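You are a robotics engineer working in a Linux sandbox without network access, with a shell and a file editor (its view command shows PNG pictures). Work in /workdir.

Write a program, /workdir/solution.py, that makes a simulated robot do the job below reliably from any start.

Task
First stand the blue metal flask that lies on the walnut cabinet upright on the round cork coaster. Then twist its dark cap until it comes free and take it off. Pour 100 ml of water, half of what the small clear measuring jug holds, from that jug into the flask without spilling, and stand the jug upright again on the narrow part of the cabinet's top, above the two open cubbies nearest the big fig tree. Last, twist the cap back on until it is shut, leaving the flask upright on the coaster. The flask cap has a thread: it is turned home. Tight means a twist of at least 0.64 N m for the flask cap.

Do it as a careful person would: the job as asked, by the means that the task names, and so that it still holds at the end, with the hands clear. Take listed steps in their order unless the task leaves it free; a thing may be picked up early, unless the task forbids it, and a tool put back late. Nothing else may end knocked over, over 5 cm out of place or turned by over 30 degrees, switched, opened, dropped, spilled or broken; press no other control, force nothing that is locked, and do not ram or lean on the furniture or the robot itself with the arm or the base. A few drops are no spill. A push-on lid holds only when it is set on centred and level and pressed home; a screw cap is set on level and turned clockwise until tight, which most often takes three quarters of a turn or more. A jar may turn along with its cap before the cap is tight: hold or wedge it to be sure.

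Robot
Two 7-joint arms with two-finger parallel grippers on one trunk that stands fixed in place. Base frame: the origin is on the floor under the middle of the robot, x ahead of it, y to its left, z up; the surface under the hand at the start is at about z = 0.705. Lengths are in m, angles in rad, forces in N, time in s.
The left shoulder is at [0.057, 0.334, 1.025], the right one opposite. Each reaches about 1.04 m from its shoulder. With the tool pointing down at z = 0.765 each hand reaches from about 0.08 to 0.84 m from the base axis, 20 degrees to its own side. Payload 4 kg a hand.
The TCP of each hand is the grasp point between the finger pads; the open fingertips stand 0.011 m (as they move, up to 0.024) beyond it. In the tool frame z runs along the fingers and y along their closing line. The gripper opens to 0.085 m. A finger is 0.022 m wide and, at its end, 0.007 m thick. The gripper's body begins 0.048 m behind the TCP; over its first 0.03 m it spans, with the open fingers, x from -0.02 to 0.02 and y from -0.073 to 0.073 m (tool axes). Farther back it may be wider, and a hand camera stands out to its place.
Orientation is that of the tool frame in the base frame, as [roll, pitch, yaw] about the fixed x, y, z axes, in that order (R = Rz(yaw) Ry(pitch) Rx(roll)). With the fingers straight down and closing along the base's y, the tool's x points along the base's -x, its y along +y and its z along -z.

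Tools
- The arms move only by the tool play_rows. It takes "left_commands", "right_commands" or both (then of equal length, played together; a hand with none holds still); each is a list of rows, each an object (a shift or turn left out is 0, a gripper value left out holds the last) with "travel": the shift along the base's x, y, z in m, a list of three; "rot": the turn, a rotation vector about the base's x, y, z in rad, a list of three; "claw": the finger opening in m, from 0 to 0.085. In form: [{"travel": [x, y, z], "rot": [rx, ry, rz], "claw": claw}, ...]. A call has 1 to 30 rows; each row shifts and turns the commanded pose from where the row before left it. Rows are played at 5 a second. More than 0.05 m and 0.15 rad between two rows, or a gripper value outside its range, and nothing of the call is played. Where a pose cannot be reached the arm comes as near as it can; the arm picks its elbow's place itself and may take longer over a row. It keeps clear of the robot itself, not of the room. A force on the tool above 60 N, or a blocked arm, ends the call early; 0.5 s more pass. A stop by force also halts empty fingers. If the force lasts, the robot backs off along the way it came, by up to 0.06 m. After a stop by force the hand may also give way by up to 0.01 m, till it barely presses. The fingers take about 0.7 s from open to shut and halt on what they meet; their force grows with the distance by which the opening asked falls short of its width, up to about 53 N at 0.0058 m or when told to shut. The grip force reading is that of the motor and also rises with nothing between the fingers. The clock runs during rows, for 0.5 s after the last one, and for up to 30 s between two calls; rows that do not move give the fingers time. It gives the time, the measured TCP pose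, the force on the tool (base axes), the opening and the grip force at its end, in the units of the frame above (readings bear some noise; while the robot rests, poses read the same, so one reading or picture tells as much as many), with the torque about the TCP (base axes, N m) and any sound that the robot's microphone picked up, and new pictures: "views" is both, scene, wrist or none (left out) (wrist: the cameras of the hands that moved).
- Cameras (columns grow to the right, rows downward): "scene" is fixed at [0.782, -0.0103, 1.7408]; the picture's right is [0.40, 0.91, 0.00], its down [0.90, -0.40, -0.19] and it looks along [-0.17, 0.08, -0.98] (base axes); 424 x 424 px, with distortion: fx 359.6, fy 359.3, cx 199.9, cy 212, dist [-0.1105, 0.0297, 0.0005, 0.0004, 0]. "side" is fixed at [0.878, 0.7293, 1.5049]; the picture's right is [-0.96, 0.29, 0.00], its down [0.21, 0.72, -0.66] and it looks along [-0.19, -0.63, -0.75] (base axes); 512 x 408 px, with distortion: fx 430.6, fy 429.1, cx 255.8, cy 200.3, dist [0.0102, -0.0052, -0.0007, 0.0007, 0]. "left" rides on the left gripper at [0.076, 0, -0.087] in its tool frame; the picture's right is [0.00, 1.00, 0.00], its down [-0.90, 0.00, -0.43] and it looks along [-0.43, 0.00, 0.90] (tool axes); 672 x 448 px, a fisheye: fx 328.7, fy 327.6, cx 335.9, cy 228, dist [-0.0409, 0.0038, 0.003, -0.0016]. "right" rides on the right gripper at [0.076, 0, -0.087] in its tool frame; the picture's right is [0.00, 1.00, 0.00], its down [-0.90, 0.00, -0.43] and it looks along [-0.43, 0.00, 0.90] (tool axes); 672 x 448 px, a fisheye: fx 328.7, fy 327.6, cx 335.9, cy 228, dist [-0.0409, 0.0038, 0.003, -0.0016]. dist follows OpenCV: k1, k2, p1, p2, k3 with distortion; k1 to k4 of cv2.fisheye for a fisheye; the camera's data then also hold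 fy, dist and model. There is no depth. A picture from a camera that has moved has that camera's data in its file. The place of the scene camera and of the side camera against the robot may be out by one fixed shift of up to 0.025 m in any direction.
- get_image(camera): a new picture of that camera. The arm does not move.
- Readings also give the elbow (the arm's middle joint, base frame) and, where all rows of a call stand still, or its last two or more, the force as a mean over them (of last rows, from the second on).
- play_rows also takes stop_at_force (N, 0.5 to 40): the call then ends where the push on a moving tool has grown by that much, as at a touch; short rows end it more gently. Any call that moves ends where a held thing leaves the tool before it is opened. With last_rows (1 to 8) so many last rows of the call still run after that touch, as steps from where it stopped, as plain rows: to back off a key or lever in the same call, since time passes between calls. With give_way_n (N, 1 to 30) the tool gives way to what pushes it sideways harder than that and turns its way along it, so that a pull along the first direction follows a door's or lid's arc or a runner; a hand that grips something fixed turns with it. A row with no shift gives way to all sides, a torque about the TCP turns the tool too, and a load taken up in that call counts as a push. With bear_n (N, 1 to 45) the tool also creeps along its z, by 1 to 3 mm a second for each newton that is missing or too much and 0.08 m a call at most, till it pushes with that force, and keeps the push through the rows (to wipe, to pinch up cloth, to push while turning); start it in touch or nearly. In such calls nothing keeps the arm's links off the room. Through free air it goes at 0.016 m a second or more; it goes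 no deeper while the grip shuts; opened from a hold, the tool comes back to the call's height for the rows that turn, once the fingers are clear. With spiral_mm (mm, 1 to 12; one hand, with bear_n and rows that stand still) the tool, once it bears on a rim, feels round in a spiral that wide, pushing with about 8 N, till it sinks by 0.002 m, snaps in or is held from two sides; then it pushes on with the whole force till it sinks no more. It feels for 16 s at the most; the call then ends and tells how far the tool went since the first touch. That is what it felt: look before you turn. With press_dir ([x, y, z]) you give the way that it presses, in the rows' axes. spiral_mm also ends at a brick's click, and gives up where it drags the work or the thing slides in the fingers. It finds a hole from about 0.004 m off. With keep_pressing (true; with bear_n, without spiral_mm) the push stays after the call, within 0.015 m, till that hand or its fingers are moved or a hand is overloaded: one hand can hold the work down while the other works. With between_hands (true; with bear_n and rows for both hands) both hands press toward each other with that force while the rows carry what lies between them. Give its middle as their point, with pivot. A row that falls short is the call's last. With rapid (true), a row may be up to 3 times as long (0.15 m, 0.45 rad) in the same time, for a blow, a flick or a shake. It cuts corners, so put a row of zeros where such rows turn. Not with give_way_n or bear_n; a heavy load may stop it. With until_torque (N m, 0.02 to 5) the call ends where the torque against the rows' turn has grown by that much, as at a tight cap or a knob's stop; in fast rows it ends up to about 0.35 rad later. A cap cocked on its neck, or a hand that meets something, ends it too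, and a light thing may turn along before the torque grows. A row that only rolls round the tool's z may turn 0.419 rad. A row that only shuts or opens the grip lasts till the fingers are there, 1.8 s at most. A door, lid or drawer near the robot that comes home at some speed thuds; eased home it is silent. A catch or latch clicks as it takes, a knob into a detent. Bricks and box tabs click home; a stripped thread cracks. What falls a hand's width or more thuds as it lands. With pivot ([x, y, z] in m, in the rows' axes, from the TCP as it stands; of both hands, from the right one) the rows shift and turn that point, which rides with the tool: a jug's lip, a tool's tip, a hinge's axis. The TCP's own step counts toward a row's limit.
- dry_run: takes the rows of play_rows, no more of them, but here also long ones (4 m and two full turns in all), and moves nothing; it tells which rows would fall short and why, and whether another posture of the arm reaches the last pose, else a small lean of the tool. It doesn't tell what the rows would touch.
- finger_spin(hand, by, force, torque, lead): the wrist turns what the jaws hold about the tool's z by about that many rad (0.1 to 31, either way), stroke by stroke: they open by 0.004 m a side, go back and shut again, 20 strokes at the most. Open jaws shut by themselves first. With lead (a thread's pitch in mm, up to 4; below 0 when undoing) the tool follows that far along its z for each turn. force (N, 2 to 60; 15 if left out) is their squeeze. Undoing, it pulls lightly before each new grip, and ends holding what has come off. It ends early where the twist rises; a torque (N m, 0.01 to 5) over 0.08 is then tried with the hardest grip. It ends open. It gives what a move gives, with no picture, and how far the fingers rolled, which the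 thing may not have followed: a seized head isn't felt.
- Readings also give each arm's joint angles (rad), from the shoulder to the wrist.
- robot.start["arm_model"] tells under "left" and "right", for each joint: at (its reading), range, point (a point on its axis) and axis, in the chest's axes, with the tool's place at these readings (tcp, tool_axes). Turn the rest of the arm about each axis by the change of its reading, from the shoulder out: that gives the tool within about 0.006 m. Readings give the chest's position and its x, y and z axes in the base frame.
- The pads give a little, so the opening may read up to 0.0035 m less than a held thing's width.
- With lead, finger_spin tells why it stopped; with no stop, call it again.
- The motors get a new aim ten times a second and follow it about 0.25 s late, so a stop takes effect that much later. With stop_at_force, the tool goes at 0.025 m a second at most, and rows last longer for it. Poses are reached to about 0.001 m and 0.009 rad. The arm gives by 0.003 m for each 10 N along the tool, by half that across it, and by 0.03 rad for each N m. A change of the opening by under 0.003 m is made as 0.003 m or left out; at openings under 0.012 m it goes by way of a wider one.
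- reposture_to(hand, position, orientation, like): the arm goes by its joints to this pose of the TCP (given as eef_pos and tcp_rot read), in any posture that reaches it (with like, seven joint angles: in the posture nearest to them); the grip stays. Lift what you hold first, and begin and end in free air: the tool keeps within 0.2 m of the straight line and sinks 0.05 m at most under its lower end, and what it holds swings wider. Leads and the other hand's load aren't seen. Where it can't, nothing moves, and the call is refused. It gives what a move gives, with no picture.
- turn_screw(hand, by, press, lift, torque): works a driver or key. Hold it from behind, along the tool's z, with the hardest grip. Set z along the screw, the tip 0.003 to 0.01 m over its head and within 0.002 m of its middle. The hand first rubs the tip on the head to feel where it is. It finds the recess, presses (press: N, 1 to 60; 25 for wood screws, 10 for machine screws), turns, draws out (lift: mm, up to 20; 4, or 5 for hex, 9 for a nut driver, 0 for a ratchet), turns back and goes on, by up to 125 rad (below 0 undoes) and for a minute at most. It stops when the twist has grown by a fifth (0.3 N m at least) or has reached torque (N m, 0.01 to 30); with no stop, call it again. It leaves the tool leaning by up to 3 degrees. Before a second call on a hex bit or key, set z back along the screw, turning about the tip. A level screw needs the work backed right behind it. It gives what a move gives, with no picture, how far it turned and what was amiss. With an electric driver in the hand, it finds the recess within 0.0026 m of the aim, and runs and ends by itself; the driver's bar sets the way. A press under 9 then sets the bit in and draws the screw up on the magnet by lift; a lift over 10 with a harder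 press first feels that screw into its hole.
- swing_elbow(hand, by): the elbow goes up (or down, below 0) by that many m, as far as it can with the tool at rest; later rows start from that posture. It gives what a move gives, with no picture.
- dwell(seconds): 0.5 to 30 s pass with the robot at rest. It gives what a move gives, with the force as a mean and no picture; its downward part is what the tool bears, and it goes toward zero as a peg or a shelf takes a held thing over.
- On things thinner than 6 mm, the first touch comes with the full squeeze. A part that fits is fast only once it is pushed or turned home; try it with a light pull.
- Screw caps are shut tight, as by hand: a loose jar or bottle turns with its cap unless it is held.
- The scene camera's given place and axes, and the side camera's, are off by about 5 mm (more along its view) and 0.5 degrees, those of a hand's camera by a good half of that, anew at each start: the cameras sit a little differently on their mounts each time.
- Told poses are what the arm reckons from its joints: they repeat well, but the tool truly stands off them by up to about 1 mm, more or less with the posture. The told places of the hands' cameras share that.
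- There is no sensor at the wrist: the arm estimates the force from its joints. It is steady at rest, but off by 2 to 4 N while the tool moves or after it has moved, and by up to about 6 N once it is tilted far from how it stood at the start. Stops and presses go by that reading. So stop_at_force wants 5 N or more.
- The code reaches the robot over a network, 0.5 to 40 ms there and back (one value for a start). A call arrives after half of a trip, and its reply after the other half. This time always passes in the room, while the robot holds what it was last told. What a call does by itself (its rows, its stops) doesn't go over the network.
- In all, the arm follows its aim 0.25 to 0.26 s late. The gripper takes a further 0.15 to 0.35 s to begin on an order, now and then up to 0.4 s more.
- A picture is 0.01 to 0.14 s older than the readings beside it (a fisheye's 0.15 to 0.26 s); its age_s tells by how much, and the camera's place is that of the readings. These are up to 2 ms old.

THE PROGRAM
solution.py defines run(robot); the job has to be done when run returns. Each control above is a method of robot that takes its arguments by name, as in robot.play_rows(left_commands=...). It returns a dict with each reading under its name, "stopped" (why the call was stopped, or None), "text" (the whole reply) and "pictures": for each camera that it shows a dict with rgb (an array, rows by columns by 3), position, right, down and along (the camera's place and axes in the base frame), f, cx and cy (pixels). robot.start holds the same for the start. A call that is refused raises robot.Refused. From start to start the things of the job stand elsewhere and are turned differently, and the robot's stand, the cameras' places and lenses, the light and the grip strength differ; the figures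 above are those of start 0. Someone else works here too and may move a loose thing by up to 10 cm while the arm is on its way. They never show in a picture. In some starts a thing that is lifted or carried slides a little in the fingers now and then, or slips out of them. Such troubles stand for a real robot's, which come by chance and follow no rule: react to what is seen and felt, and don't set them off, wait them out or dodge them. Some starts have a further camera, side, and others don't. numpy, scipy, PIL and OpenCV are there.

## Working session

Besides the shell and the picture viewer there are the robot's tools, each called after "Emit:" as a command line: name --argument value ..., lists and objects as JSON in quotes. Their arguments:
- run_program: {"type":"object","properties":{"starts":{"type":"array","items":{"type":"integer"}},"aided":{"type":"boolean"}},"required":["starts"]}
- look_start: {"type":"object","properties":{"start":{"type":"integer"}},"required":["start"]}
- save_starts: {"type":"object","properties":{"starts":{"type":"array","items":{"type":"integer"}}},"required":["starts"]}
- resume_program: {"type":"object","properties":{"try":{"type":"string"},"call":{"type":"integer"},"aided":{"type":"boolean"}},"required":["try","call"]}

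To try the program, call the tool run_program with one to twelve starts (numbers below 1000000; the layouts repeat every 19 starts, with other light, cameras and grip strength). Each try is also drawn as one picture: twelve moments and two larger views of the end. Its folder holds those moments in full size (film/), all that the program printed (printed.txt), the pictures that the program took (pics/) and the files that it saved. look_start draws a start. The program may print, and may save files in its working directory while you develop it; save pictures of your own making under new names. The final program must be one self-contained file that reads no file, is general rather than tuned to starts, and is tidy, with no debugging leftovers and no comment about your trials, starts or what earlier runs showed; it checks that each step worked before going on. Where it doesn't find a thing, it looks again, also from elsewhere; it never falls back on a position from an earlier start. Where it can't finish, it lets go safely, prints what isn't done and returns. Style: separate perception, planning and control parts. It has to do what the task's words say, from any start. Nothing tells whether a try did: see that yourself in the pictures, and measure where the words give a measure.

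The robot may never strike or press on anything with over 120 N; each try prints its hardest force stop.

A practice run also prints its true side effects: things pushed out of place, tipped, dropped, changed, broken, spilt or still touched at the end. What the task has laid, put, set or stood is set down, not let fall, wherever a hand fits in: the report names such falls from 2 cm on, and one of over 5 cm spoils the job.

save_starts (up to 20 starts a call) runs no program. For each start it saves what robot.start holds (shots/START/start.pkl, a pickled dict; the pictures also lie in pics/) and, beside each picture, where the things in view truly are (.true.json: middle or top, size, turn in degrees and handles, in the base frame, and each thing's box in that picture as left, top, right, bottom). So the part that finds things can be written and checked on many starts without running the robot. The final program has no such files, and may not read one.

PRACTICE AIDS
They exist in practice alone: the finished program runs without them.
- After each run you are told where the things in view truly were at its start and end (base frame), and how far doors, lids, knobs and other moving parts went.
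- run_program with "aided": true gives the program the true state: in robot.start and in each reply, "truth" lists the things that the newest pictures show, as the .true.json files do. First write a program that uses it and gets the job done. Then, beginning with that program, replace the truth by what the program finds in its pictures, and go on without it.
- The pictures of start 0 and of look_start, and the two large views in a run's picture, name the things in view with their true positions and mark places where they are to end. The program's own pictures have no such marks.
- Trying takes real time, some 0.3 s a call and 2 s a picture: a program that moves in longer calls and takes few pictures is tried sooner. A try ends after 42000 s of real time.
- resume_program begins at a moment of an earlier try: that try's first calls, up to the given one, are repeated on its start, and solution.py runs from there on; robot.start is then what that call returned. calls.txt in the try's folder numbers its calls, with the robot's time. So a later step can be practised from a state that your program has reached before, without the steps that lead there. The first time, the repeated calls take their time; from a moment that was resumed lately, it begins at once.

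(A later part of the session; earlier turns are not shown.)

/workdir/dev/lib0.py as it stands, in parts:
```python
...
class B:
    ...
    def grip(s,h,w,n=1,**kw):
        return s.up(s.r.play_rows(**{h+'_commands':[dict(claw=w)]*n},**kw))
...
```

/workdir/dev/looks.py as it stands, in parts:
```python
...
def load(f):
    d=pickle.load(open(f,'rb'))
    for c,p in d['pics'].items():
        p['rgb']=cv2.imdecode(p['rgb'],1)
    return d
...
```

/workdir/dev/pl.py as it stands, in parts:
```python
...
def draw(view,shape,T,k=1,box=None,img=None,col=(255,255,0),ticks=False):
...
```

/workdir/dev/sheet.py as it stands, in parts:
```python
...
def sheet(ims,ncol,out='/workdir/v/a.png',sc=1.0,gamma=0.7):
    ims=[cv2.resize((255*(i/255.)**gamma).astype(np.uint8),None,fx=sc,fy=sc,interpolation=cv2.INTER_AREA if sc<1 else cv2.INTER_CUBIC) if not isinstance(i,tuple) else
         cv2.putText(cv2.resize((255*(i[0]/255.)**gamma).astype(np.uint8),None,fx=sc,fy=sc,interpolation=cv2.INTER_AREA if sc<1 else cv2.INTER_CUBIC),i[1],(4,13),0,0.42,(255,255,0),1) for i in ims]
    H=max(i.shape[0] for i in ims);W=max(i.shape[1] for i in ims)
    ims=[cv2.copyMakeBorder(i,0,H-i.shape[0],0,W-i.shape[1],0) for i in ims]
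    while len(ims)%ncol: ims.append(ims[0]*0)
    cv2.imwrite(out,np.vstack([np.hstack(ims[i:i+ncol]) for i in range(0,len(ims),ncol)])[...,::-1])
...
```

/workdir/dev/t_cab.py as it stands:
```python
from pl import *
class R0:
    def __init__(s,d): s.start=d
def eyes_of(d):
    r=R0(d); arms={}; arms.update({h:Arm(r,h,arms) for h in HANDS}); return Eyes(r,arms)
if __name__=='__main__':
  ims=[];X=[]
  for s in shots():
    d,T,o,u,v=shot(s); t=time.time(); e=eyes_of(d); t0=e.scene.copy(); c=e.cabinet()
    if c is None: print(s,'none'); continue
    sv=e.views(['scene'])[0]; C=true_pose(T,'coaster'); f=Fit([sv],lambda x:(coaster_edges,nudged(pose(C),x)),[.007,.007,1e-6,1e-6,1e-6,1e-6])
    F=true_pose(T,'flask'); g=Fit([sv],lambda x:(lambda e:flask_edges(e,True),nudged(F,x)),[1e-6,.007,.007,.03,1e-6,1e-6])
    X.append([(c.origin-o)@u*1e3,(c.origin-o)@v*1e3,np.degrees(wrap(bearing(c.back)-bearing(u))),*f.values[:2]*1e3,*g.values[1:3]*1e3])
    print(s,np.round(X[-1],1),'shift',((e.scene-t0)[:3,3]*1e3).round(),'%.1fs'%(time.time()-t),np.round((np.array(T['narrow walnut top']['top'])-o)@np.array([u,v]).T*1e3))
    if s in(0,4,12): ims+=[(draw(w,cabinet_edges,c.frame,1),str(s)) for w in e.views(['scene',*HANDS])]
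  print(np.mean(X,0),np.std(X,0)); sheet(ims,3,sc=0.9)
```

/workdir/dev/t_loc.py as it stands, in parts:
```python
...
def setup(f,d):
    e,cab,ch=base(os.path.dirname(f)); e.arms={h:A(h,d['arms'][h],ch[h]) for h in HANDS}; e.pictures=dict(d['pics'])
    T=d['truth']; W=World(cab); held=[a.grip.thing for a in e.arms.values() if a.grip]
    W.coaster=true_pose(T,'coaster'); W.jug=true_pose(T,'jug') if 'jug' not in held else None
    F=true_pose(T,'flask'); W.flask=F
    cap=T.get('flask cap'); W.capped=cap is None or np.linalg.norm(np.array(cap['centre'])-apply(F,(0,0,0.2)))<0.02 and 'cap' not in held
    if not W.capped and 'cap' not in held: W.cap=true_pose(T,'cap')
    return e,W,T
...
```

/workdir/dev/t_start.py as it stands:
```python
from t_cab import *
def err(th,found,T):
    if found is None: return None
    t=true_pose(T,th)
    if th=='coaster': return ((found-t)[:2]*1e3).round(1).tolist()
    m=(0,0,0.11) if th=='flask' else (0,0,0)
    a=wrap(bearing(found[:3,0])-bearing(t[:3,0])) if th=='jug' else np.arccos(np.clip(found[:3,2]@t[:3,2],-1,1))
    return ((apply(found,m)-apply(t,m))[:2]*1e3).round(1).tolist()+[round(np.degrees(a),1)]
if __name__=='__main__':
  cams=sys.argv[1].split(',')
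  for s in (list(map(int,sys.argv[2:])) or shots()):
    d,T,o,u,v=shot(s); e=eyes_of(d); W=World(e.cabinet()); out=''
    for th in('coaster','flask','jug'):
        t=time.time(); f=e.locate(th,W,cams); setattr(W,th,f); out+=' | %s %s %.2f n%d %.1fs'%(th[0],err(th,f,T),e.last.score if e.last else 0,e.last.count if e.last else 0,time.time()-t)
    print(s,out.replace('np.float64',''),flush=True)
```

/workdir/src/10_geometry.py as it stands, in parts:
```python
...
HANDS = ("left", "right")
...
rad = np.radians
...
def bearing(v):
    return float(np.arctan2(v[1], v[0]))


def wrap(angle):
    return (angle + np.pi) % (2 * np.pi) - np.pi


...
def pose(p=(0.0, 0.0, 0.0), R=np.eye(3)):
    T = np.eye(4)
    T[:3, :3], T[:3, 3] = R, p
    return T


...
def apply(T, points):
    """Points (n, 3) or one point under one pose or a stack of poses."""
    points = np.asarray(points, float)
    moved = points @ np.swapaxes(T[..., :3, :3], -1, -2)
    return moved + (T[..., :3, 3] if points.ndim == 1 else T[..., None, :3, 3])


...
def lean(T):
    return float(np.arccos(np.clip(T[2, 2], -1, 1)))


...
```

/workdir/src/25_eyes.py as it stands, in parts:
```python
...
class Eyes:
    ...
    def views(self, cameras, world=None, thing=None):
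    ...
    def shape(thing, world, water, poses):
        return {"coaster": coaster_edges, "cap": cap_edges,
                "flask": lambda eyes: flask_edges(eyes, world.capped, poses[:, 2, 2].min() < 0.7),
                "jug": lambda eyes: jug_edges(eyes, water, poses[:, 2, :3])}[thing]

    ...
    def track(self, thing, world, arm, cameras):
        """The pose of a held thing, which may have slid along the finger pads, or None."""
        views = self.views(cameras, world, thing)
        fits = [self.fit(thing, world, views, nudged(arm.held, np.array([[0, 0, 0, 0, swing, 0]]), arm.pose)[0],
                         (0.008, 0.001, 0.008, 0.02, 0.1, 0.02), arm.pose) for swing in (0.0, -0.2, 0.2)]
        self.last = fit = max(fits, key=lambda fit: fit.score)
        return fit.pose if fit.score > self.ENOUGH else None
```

View /workdir/v/a.png

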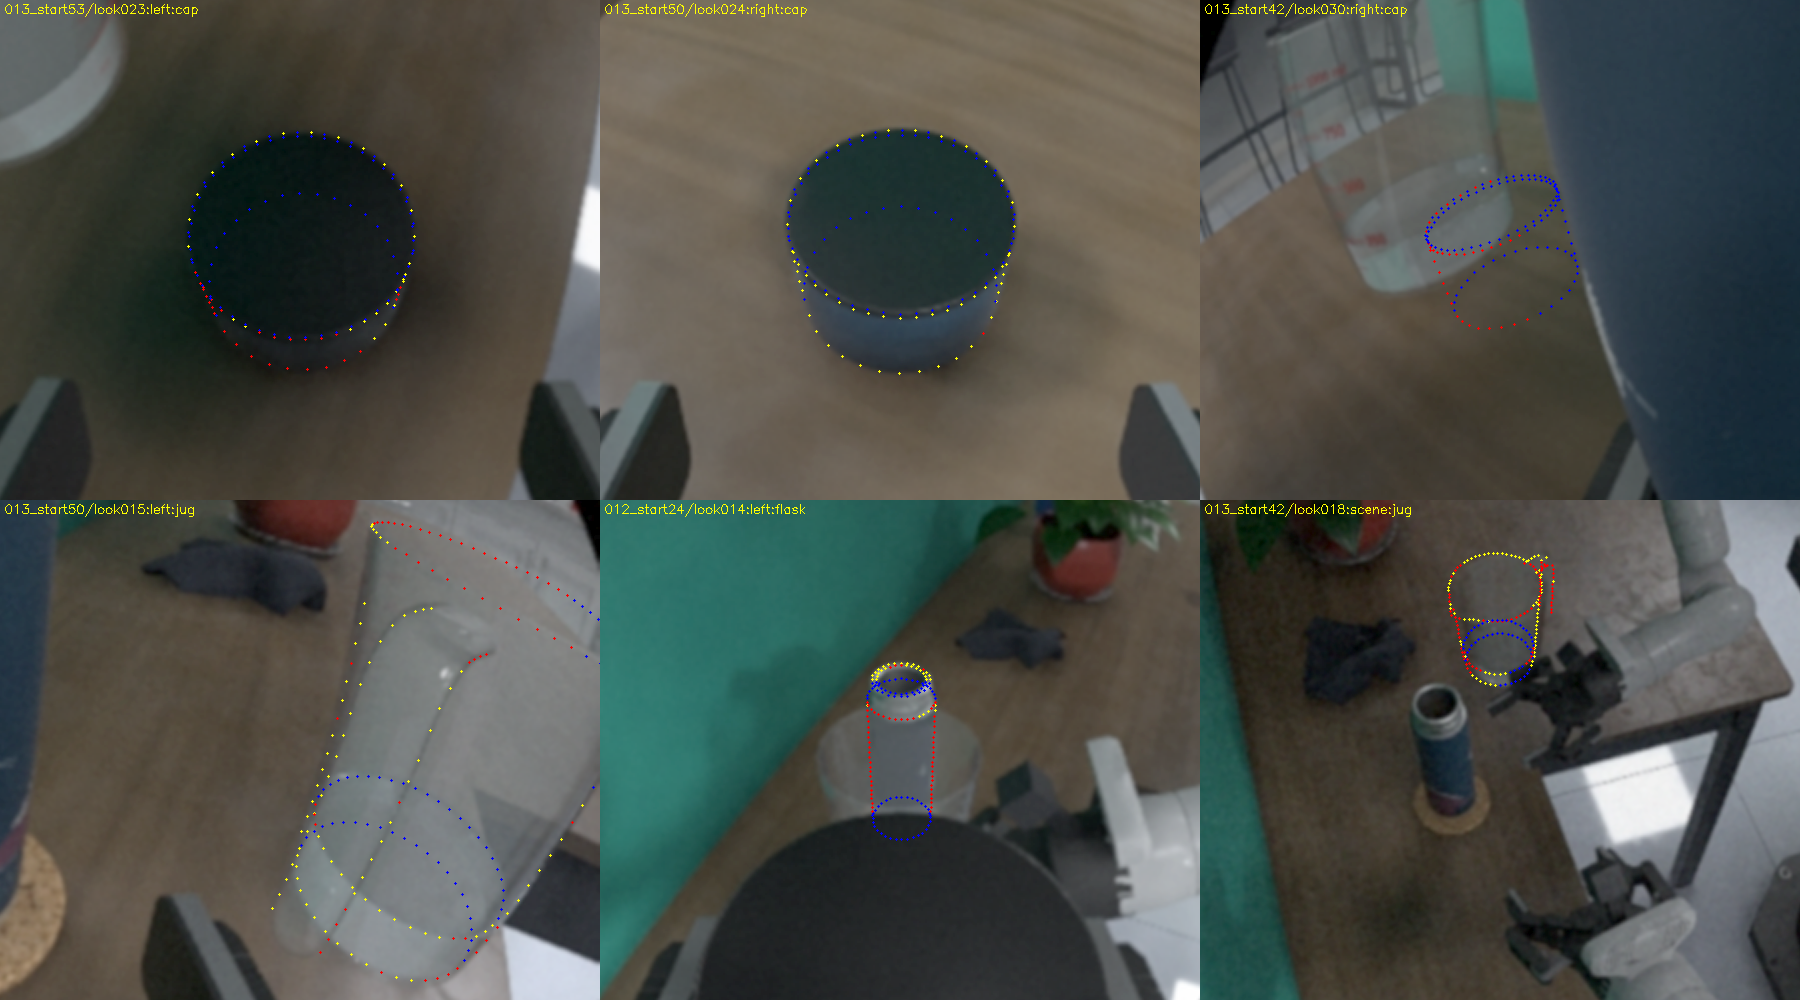

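```bash
cd /workdir/dev && cat > t_trk.py <<'E'
from t_loc import *
CEN=dict(jug=(-0.0145,0,0.0725),cap=(0,0,0.0205),flask=(0,0,0.1015)); NM=dict(jug='measuring jug',cap='flask cap',flask='vacuum flask')
def terr(th,P,t,Tt):
    if P is None: return 'None'
    s='%s dt%.1f'%(np.round(1000*(apply(P,CEN[th])-np.array(t['centre']))@Tt[:3,:3]).astype(int).tolist(),np.degrees(lean(P))-t['tilt'])
    return s+(' dy%.0f'%np.degrees(wrap(bearing(-P[:3,0])-rad(t['yaw']))) if th=='jug' else '')
if __name__=='__main__':
  want=sys.argv[1]
  for f in sorted(glob.glob('/workdir/runs/01[234]_start*/look*.pkl')):
    d=load(f)
    if d['tag']!='track '+want: continue
    e,W,T=setup(f,d); th=want; arm=e.arms[d['hand']]; t=T[NM[th]]
    if th=='flask': W.flask=None
    out='%s %s t%d blind %s'%(f[14:-4],d['hand'][0],t['tilt'],terr(th,arm.held,t,arm.pose))
    for cams in ([d['hand']],list(HANDS)):
        t0=time.time(); e.track(th,W,arm,cams); r=e.last; out+=' | %s %.2f n%d e%s'%(terr(th,r.pose,t,arm.pose),r.score,r.count,(r.errors[[0,2,4]]*[1e3,1e3,57]).round(1).tolist())
    print(out,'%.1fs'%(time.time()-t0),flush=True)
E
export OMP_NUM_THREADS=1; (python3 t_trk.py jug > /tmp/l1.txt 2>&1 & (python3 t_trk.py cap; python3 t_trk.py flask) > /tmp/l2.txt 2>&1; wait); cat /tmp/l1.txt /tmp/l2.txt | cut -c1-190
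```

```text
012_start19/look013 r t0 blind [1, -1, -1] dt0.3 dy0 | [-1, -1, 1] dt0.9 dy0 0.46 n148 e[0.2, 0.4, 0.1] | [0, -1, 1] dt0.6 dy0 0.42 n255 e[0.2, 0.4, 0.2] 0.3s
012_start19/look015 r t2 blind [2, 0, -3] dt-1.8 dy-1 | [1, 0, 0] dt0.2 dy-0 0.44 n116 e[0.2, 0.5, 0.2] | [1, -1, 2] dt0.2 dy-1 0.58 n209 e[0.2, 0.4, 0.2] 0.3s
012_start19/look017 r t3 blind [0, 0, -3] dt-2.6 dy-1 | [0, 0, -2] dt-1.0 dy-1 0.46 n117 e[0.2, 0.5, 0.2] | [0, 0, 1] dt-0.5 dy-0 0.47 n252 e[0.2, 0.4, 0.2] 0.3s
012_start19/look018 r t52 blind [1, 1, -3] dt-2.1 dy-2 | [0, 1, -1] dt0.0 dy-1 0.53 n87 e[0.2, 0.5, 0.2] | [0, 0, 1] dt-0.1 dy-1 0.65 n162 e[0.2, 0.4, 0.2] 0.3s
012_start19/look019 r t2 blind [1, 0, -3] dt-2.0 dy-1 | [0, 0, 0] dt0.4 dy-1 0.44 n117 e[0.2, 0.5, 0.2] | [0, 1, 0] dt1.2 dy-1 0.56 n300 e[0.2, 0.4, 0.2] 0.3s
012_start21/look003 r t2 blind [2, 1, -3] dt-1.7 dy1 | [0, 1, 3] dt-0.2 dy1 0.42 n119 e[0.3, 0.7, 0.2] | [0, 1, 4] dt-0.8 dy1 0.43 n218 e[0.3, 0.7, 0.2] 0.3s
012_start21/look015 r t2 blind [2, 1, -4] dt-1.9 dy1 | [0, 0, -1] dt0.0 dy0 0.45 n120 e[0.3, 0.6, 0.2] | [0, 0, -2] dt0.2 dy-0 0.52 n260 e[0.3, 0.5, 0.2] 0.3s
012_start21/look017 r t5 blind [8, 1, -8] dt-4.8 dy-2 | [0, 0, 1] dt-0.2 dy-2 0.51 n120 e[0.3, 0.7, 0.2] | [-1, 0, 0] dt-1.2 dy-2 0.55 n186 e[0.4, 0.8, 0.3] 0.3s
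012_start21/look018 r t53 blind [9, 1, -8] dt-2.9 dy-3 | [-1, 1, 5] dt-1.6 dy-1 0.51 n90 e[0.4, 1.0, 0.4] | [0, 0, -1] dt-0.5 dy-1 0.53 n198 e[0.3, 0.4, 0.2] 0.2s
012_start21/look019 r t5 blind [9, 1, -9] dt-4.8 dy-2 | [1, 1, -1] dt0.1 dy-1 0.50 n119 e[0.3, 0.7, 0.2] | [0, 0, -1] dt-0.6 dy-2 0.55 n234 e[0.3, 0.8, 0.3] 0.3s
012_start24/look013 r t2 blind [1, 2, -2] dt-1.9 dy1 | [-1, 2, 0] dt-0.2 dy-0 0.44 n112 e[0.3, 0.5, 0.3] | [-1, 2, 5] dt-1.2 dy1 0.51 n225 e[0.4, 0.7, 0.3] 0.3s
012_start24/look015 r t2 blind [2, 2, -2] dt-1.8 dy0 | [-1, 1, -1] dt0.1 dy-0 0.47 n108 e[0.3, 0.5, 0.3] | [-1, 1, 1] dt-0.6 dy0 0.51 n182 e[0.4, 0.5, 0.3] 0.3s
012_start24/look016 r t52 blind [3, 2, -2] dt-2.0 dy1 | [0, 1, 1] dt0.1 dy0 0.50 n85 e[0.3, 0.5, 0.3] | [0, 1, 1] dt0.2 dy0 0.54 n183 e[0.2, 0.4, 0.2] 0.3s
012_start24/look017 r t2 blind [2, 2, -2] dt-1.9 dy0 | [0, 1, -1] dt0.2 dy-0 0.45 n109 e[0.3, 0.5, 0.2] | [0, 2, -1] dt-0.1 dy1 0.46 n194 e[0.3, 0.6, 0.3] 0.3s
013_start42/look003 r t19 blind [22, -2, -15] dt-18.7 dy1 | [1, -1, -1] dt0.2 dy1 0.45 n124 e[0.3, 0.5, 0.2] | [1, -1, -1] dt0.3 dy1 0.48 n164 e[0.3, 0.4, 0.2] 0.2s
013_start42/look020 r t2 blind [1, 0, -4] dt-1.8 dy-1 | [-1, 0, -1] dt-0.3 dy0 0.47 n111 e[0.2, 0.5, 0.2] | [-1, 0, -2] dt-0.2 dy-0 0.43 n296 e[0.2, 0.4, 0.2] 0.3s
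013_start42/look022 r t3 blind [2, -1, -3] dt-2.7 dy-1 | [0, -1, 1] dt-0.2 dy0 0.46 n113 e[0.3, 0.5, 0.2] | [0, 0, 0] dt0.1 dy-1 0.58 n276 e[0.2, 0.4, 0.2] 0.3s
013_start42/look023 r t52 blind [6, -2, -4] dt-2.4 dy-3 | [1, -2, -1] dt-0.2 dy-1 0.51 n83 e[0.3, 0.5, 0.3] | [1, 0, -1] dt-0.5 dy-0 0.64 n170 e[0.4, 0.6, 0.3] 0.3s
013_start42/look024 r t3 blind [5, -2, -3] dt-2.8 dy-2 | [5, -2, -6] dt-0.6 dy-1 0.39 n104 e[0.2, 0.5, 0.2] | [-1, -1, 1] dt-1.6 dy-1 0.38 n141 e[0.3, 0.4, 0.2] 0.3s
013_start50/look017 l t2 blind [2, 0, -5] dt-1.8 dy1 | [1, 0, 2] dt-0.0 dy1 0.46 n118 e[0.2, 0.5, 0.2] | [1, 0, 0] dt-0.4 dy1 0.58 n282 e[0.2, 0.4, 0.2] 0.3s
013_start50/look019 l t2 blind [2, 0, -5] dt-1.9 dy1 | [1, 0, -2] dt0.1 dy0 0.49 n114 e[0.2, 0.4, 0.2] | [1, -1, -1] dt0.2 dy1 0.55 n300 e[0.2, 0.4, 0.2] 0.3s
013_start50/look020 l t52 blind [0, 0, -5] dt-2.0 dy2 | [0, -1, 0] dt-0.2 dy0 0.56 n86 e[0.2, 0.6, 0.3] | [0, -1, -1] dt-0.3 dy-0 0.53 n213 e[0.2, 0.5, 0.3] 0.3s
013_start50/look021 l t2 blind [1, 0, -5] dt-1.9 dy1 | [0, -1, 1] dt-0.2 dy-0 0.40 n115 e[0.3, 0.7, 0.3] | [1, 0, 0] dt0.0 dy1 0.42 n300 e[0.3, 0.5, 0.2] 0.3s
013_start53/look014 r t1 blind [-2, 0, 0] dt-0.7 dy1 | [0, 1, 0] dt-0.5 dy1 0.57 n92 e[0.6, 0.6, 0.3] | [0, 0, 1] dt-0.2 dy1 0.45 n245 e[0.4, 0.4, 0.3] 0.2s
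013_start53/look016 r t2 blind [1, 0, -5] dt-2.0 dy-2 | [0, 0, -2] dt0.2 dy-0 0.50 n111 e[0.2, 0.4, 0.2] | [0, 0, 3] dt-0.1 dy-2 0.47 n258 e[0.3, 0.5, 0.2] 0.3s
013_start53/look018 r t2 blind [2, 0, -5] dt-1.6 dy-1 | [0, 0, -1] dt0.5 dy1 0.45 n111 e[0.3, 0.5, 0.2] | [0, 1, 1] dt1.2 dy0 0.58 n274 e[0.2, 0.4, 0.2] 0.3s
013_start53/look019 r t52 blind [2, -1, -4] dt-2.0 dy-2 | [0, 0, -4] dt-0.2 dy0 0.47 n82 e[0.2, 0.5, 0.2] | [0, 0, 0] dt0.3 dy0 0.67 n172 e[0.2, 0.3, 0.3] 0.3s
013_start53/look020 r t2 blind [2, -1, -5] dt-1.7 dy-1 | [0, 0, 0] dt0.2 dy-1 0.39 n116 e[0.3, 0.8, 0.4] | [0, 1, -1] dt0.7 dy0 0.48 n243 e[0.2, 0.4, 0.3] 0.3s
013_start56/look014 r t3 blind [18, -1, -10] dt-2.4 dy-1 | [1, 0, -1] dt0.1 dy-0 0.46 n107 e[0.3, 0.6, 0.2] | [-1, -1, 2] dt0.4 dy-1 0.45 n161 e[0.5, 0.7, 0.3] 0.2s
013_start56/look016 r t3 blind [22, 0, -9] dt-2.7 dy-1 | [5, 0, -11] dt4.0 dy-0 0.37 n107 e[0.4, 0.8, 0.4] | [2, 0, 0] dt0.5 dy-1 0.39 n258 e[0.3, 0.4, 0.2] 0.3s
013_start56/look017 r t52 blind [22, 0, -9] dt-2.3 dy-3 | [2, 1, -1] dt-0.1 dy-1 0.56 n80 e[0.3, 0.7, 0.3] | [-1, -1, 4] dt-0.3 dy-1 0.55 n153 e[0.6, 0.7, 0.5] 0.3s
013_start56/look018 r t4 blind [22, -1, -10] dt-3.6 dy-2 | [1, -1, 2] dt-0.8 dy-1 0.46 n105 e[0.4, 0.8, 0.3] | [2, 0, -2] dt0.2 dy-1 0.44 n289 e[0.3, 0.4, 0.2] 0.3s
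013_start56/look019 r t2 blind [22, 0, -10] dt-1.7 dy-2 | [2, -1, 1] dt0.4 dy-1 0.49 n106 e[0.4, 0.7, 0.2] | [1, 0, 1] dt0.3 dy-3 0.46 n256 e[0.4, 0.5, 0.3] 0.3s
Traceback (most recent call last):
  File "/workdir/dev/t_trk.py", line 16, in <module>
    t0=time.time(); e.track(th,W,arm,cams); r=e.last; out+=' | %s %.2f n%d e%s'%(terr(th,r.pose,t,arm.pose),r.score,r.count,(r.errors[[0,2,4]]*[1e3,1e3,57]).round(1).tolist())
                    ~~~~~~~^^^^^^^^^^^^^^^
  File "/workdir/src/25_eyes.py", line 176, in track
    views = self.views(cameras, world, thing)
  File "/workdir/src/25_eyes.py", line 83, in views
    self.pictures[camera] = self.robot.get_image(camera=camera)["pictures"][camera]
                            ^^^^^^^^^^^^^^^^^^^^
AttributeError: 'R0' object has no attribute 'get_image'
012_start19/look004 l t0 blind [0, 0, -1] dt0.3 | [0, 0, 0] dt0.3 0.73 n113 e[0.1, 0.1, 0.1] | [0, 0, 0] dt0.3 0.71 n175 e[0.1, 0.1, 0.1] 0.3s
012_start21/look006 l t0 blind [-1, 0, -1] dt0.2 | [-1, 0, 0] dt0.2 0.73 n113 e[0.1, 0.1, 0.1] | [-1, 0, 0] dt0.2 0.76 n231 e[0.1, 0.1, 0.1] 0.3s
012_start24/look004 l t1 blind [2, 0, 0] dt-0.8 | [1, 0, 0] dt-0.6 0.60 n111 e[0.1, 0.2, 0.1] | [1, 0, 0] dt-0.5 0.63 n177 e[0.1, 0.1, 0.1] 0.3s
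013_start39/look004 l t0 blind [12, 0, -4] dt0.3 | [0, 1, 0] dt0.6 0.64 n48 e[0.2, 0.5, 0.4] | [0, 0, -1] dt0.3 0.68 n166 e[0.1, 0.2, 0.1] 0.2s
013_start42/look006 l t5 blind [-1, 0, -6] dt-4.8 | [0, 0, 1] dt-0.3 0.56 n112 e[0.1, 0.2, 0.1] | [0, -1, -1] dt-0.8 0.55 n215 e[0.1, 0.2, 0.1] 0.3s
013_start42/look010 l t0 blind [0, 0, -1] dt0.3 | [0, 0, 0] dt0.2 0.50 n108 e[0.1, 0.2, 0.1] | [0, 0, -2] dt0.4 0.54 n208 e[0.1, 0.2, 0.1] 0.3s
013_start47/look004 l t3 blind [-1, 0, -3] dt-2.6 | [0, 0, 2] dt0.3 0.75 n48 e[0.2, 0.4, 0.3] | [-1, 0, 0] dt-0.8 0.60 n165 e[0.2, 0.1, 0.1] 0.3s
013_start48/look004 l t0 blind [-1, 1, 0] dt0.1 | [-1, 1, 0] dt0.1 0.52 n108 e[0.1, 0.2, 0.1] | [-1, 1, 0] dt0.2 0.55 n195 e[0.1, 0.2, 0.1] 0.3s
013_start50/look004 l t0 blind [0, -1, 1] dt0.1 | [0, -1, 0] dt0.3 0.49 n111 e[0.1, 0.2, 0.1] | [0, -1, 0] dt0.3 0.61 n227 e[0.1, 0.2, 0.1] 0.3s
013_start50/look007 l t0 blind [0, 0, 0] dt0.2 | [0, 0, -1] dt0.2 0.50 n49 e[6.2, 1.4, 0.3] | [0, 0, -1] dt0.2 0.40 n81 e[1.9, 0.5, 0.2] 0.2s
013_start50/look011 l t0 blind [0, 0, -1] dt0.4 | [0, 0, -1] dt0.1 0.41 n48 e[6.6, 1.5, 0.3] | [1, 0, -1] dt0.1 0.51 n165 e[0.7, 0.3, 0.2] 0.2s
013_start50/look027 l t0 blind [0, 0, 0] dt0.0 | [0, -1, 0] dt0.4 0.38 n48 e[7.8, 1.7, 0.3] | [0, -1, 0] dt0.4 0.38 n48 e[7.8, 1.7, 0.3] 0.2s
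013_start51/look004 l t13 blind [-2, 2, -11] dt-12.6 | [10, 3, -5] dt-1.1 0.16 n109 e[0.6, 0.5, 0.2] | [-4, 2, 0] dt-0.2 0.31 n174 e[0.5, 0.4, 0.2] 0.2s
013_start53/look004 l t0 blind [0, 0, 0] dt0.2 | [0, 0, 1] dt0.2 0.52 n110 e[0.1, 0.2, 0.1] | [0, 0, 0] dt0.1 0.57 n176 e[0.1, 0.2, 0.1] 0.3s
013_start56/look004 l t0 blind [1, 2, 1] dt0.2 | [1, 2, 0] dt0.4 0.54 n110 e[0.1, 0.2, 0.1] | [0, 2, 0] dt0.5 0.61 n176 e[0.1, 0.1, 0.1] 0.3s
```

```bash
cd /workdir/dev && sed -i "s/for cams in (\[d\['hand'\]\],list(HANDS)):/for cams in ([d['hand']],[h for h in HANDS if h in d['pics']]):/" t_trk.py && export OMP_NUM_THREADS=1 && python3 t_trk.py cap | cut -c1-190; cat > t_v2.py <<'E'
from t_trk import *
ims=[]
for a in sys.argv[1:]:
    f='/workdir/runs/%s.pkl'%a; d=load(f); e,W,T=setup(f,d); arm=e.arms[d['hand']]; th=arm.grip.thing
    if th=='flask': W.flask=None
    cams=[h for h in HANDS if h in d['pics']]; e.track(th,W,arm,cams); r=e.last
    for v in e.views(cams,W,th): ims.append((draw(v,e.shape(th,W,np.array([0.03+r.values[6]]),r.pose[None]),r.pose,k=1),a))
sheet(ims,2)
E
python3 t_v2.py 013_start51/look004 013_start56/look016 013_start39/look004
```

```text
012_start19/look009 l t0 blind [1, 0, -1] dt0.2 | [1, 0, 0] dt2.2 0.54 n71 e[0.2, 0.3, 0.4] | [1, 0, 0] dt2.2 0.54 n71 e[0.2, 0.3, 0.4] 0.1s
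012_start19/look021 l t2 blind [1, 0, 0] dt0.4 | [1, 0, 0] dt0.6 0.55 n69 e[0.2, 0.3, 0.5] | [1, 0, 0] dt0.6 0.55 n69 e[0.2, 0.3, 0.5] 0.1s
012_start19/look024 l t0 blind [1, 0, -1] dt0.2 | [1, 0, 0] dt2.0 0.53 n71 e[0.2, 0.3, 0.4] | [1, 0, 0] dt2.0 0.53 n71 e[0.2, 0.3, 0.4] 0.1s
012_start21/look011 l t0 blind [2, 0, -1] dt0.1 | [2, 0, 0] dt9.6 0.62 n48 e[0.7, 0.2, 3.4] | [2, 0, 0] dt9.6 0.62 n48 e[0.7, 0.2, 3.4] 0.1s
012_start21/look021 l t25 blind [9, 1, 2] dt-2.5 | [0, 2, -1] dt-17.8 0.36 n49 e[0.3, 0.6, 1.7] | [0, 2, -1] dt-17.8 0.36 n49 e[0.3, 0.6, 1.7] 0.1s
012_start21/look024 l t6 blind [14, 1, 1] dt-5.9 | [0, 1, 0] dt-3.7 0.45 n34 e[1.1, 0.5, 5.2] | [0, 1, 0] dt-3.7 0.45 n34 e[1.1, 0.5, 5.2] 0.1s
012_start24/look009 l t0 blind [2, 0, -2] dt0.2 | [2, 0, -1] dt2.4 0.56 n48 e[5.3, 6.0, 0.2] | [2, 0, -1] dt2.4 0.56 n48 e[5.3, 6.0, 0.2] 0.1s
012_start24/look019 l t22 blind [1, -1, -1] dt0.3 | [0, 0, -1] dt-3.8 0.59 n48 e[0.2, 0.7, 3.4] | [0, 0, -1] dt-3.8 0.59 n48 e[0.2, 0.7, 3.4] 0.1s
012_start24/look022 l t0 blind [1, -1, -1] dt0.1 | [2, -1, 1] dt8.1 0.55 n48 e[0.8, 0.2, 3.5] | [2, -1, 1] dt8.1 0.55 n48 e[0.8, 0.2, 3.5] 0.1s
013_start42/look014 l t1 blind [2, 0, 1] dt-0.9 | [0, 0, 1] dt1.9 0.64 n48 e[0.3, 0.5, 1.8] | [0, 0, 1] dt1.9 0.64 n48 e[0.3, 0.5, 1.8] 0.1s
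013_start42/look016 l t0 blind [1, 0, 1] dt0.3 | [0, 0, -1] dt1.0 0.67 n48 e[0.3, 0.5, 1.5] | [0, 0, -1] dt1.2 0.63 n56 e[0.3, 0.5, 1.4] 0.1s
013_start42/look028 l t0 blind [1, 0, -2] dt0.1 | [1, 0, -1] dt0.8 0.64 n48 e[0.3, 0.6, 1.6] | [1, 0, -1] dt1.4 0.65 n97 e[0.2, 0.3, 0.7] 0.1s
013_start50/look009 r t0 blind [1, -1, -2] dt0.3 | [0, -1, 0] dt0.8 0.51 n46 e[0.6, 0.4, 2.6] | [0, -1, 0] dt0.8 0.51 n46 e[0.6, 0.4, 2.6] 0.1s
013_start50/look013 r t0 blind [2, 0, -2] dt0.1 | [1, 0, -1] dt0.9 0.65 n46 e[0.6, 0.3, 2.2] | [1, 0, -1] dt0.9 0.65 n46 e[0.6, 0.3, 2.2] 0.1s
013_start50/look025 r t0 blind [0, 0, 0] dt0.1 | [1, 0, 0] dt1.3 0.68 n48 e[0.2, 0.5, 2.3] | [1, 0, 0] dt1.3 0.68 n48 e[0.2, 0.5, 2.3] 0.1s
013_start50/look029 r t0 blind [0, 0, 0] dt0.2 | [1, 0, 0] dt0.7 0.65 n48 e[0.3, 0.6, 1.8] | [1, 0, 0] dt0.7 0.65 n48 e[0.3, 0.6, 1.8] 0.1s
013_start53/look008 l t1 blind [0, 0, -2] dt-0.7 | [0, 0, -1] dt2.2 0.65 n48 e[0.2, 0.5, 2.6] | [0, 0, -1] dt2.2 0.65 n48 e[0.2, 0.5, 2.6] 0.1s
013_start53/look010 l t1 blind [1, -1, -2] dt-1.0 | [1, -1, -2] dt3.9 0.70 n48 e[0.2, 0.5, 2.3] | [1, -1, -1] dt1.9 0.61 n79 e[0.2, 0.4, 2.1] 0.1s
013_start53/look024 l t0 blind [2, 0, -1] dt0.2 | [0, 0, 0] dt0.6 0.61 n48 e[0.3, 0.5, 4.8] | [0, 0, 1] dt3.4 0.64 n61 e[0.3, 0.4, 0.1] 0.1s
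013_start53/look027 l t0 blind [2, 0, -2] dt0.1 | [1, 0, -1] dt0.8 0.63 n48 e[0.2, 0.5, 4.4] | [1, 0, -1] dt0.8 0.63 n48 e[0.2, 0.5, 4.4] 0.1s
013_start56/look008 l t2 blind [1, 2, -1] dt-1.9 | [1, 2, 0] dt-1.2 0.63 n48 e[0.3, 0.5, 4.8] | [1, 2, 0] dt-1.2 0.63 n48 e[0.3, 0.5, 4.8] 0.1s
013_start56/look010 l t2 blind [1, 0, -1] dt-1.9 | [0, 0, -2] dt3.0 0.67 n48 e[0.2, 0.5, 2.6] | [0, 0, -2] dt3.8 0.53 n78 e[0.2, 0.4, 1.7] 0.1s
```

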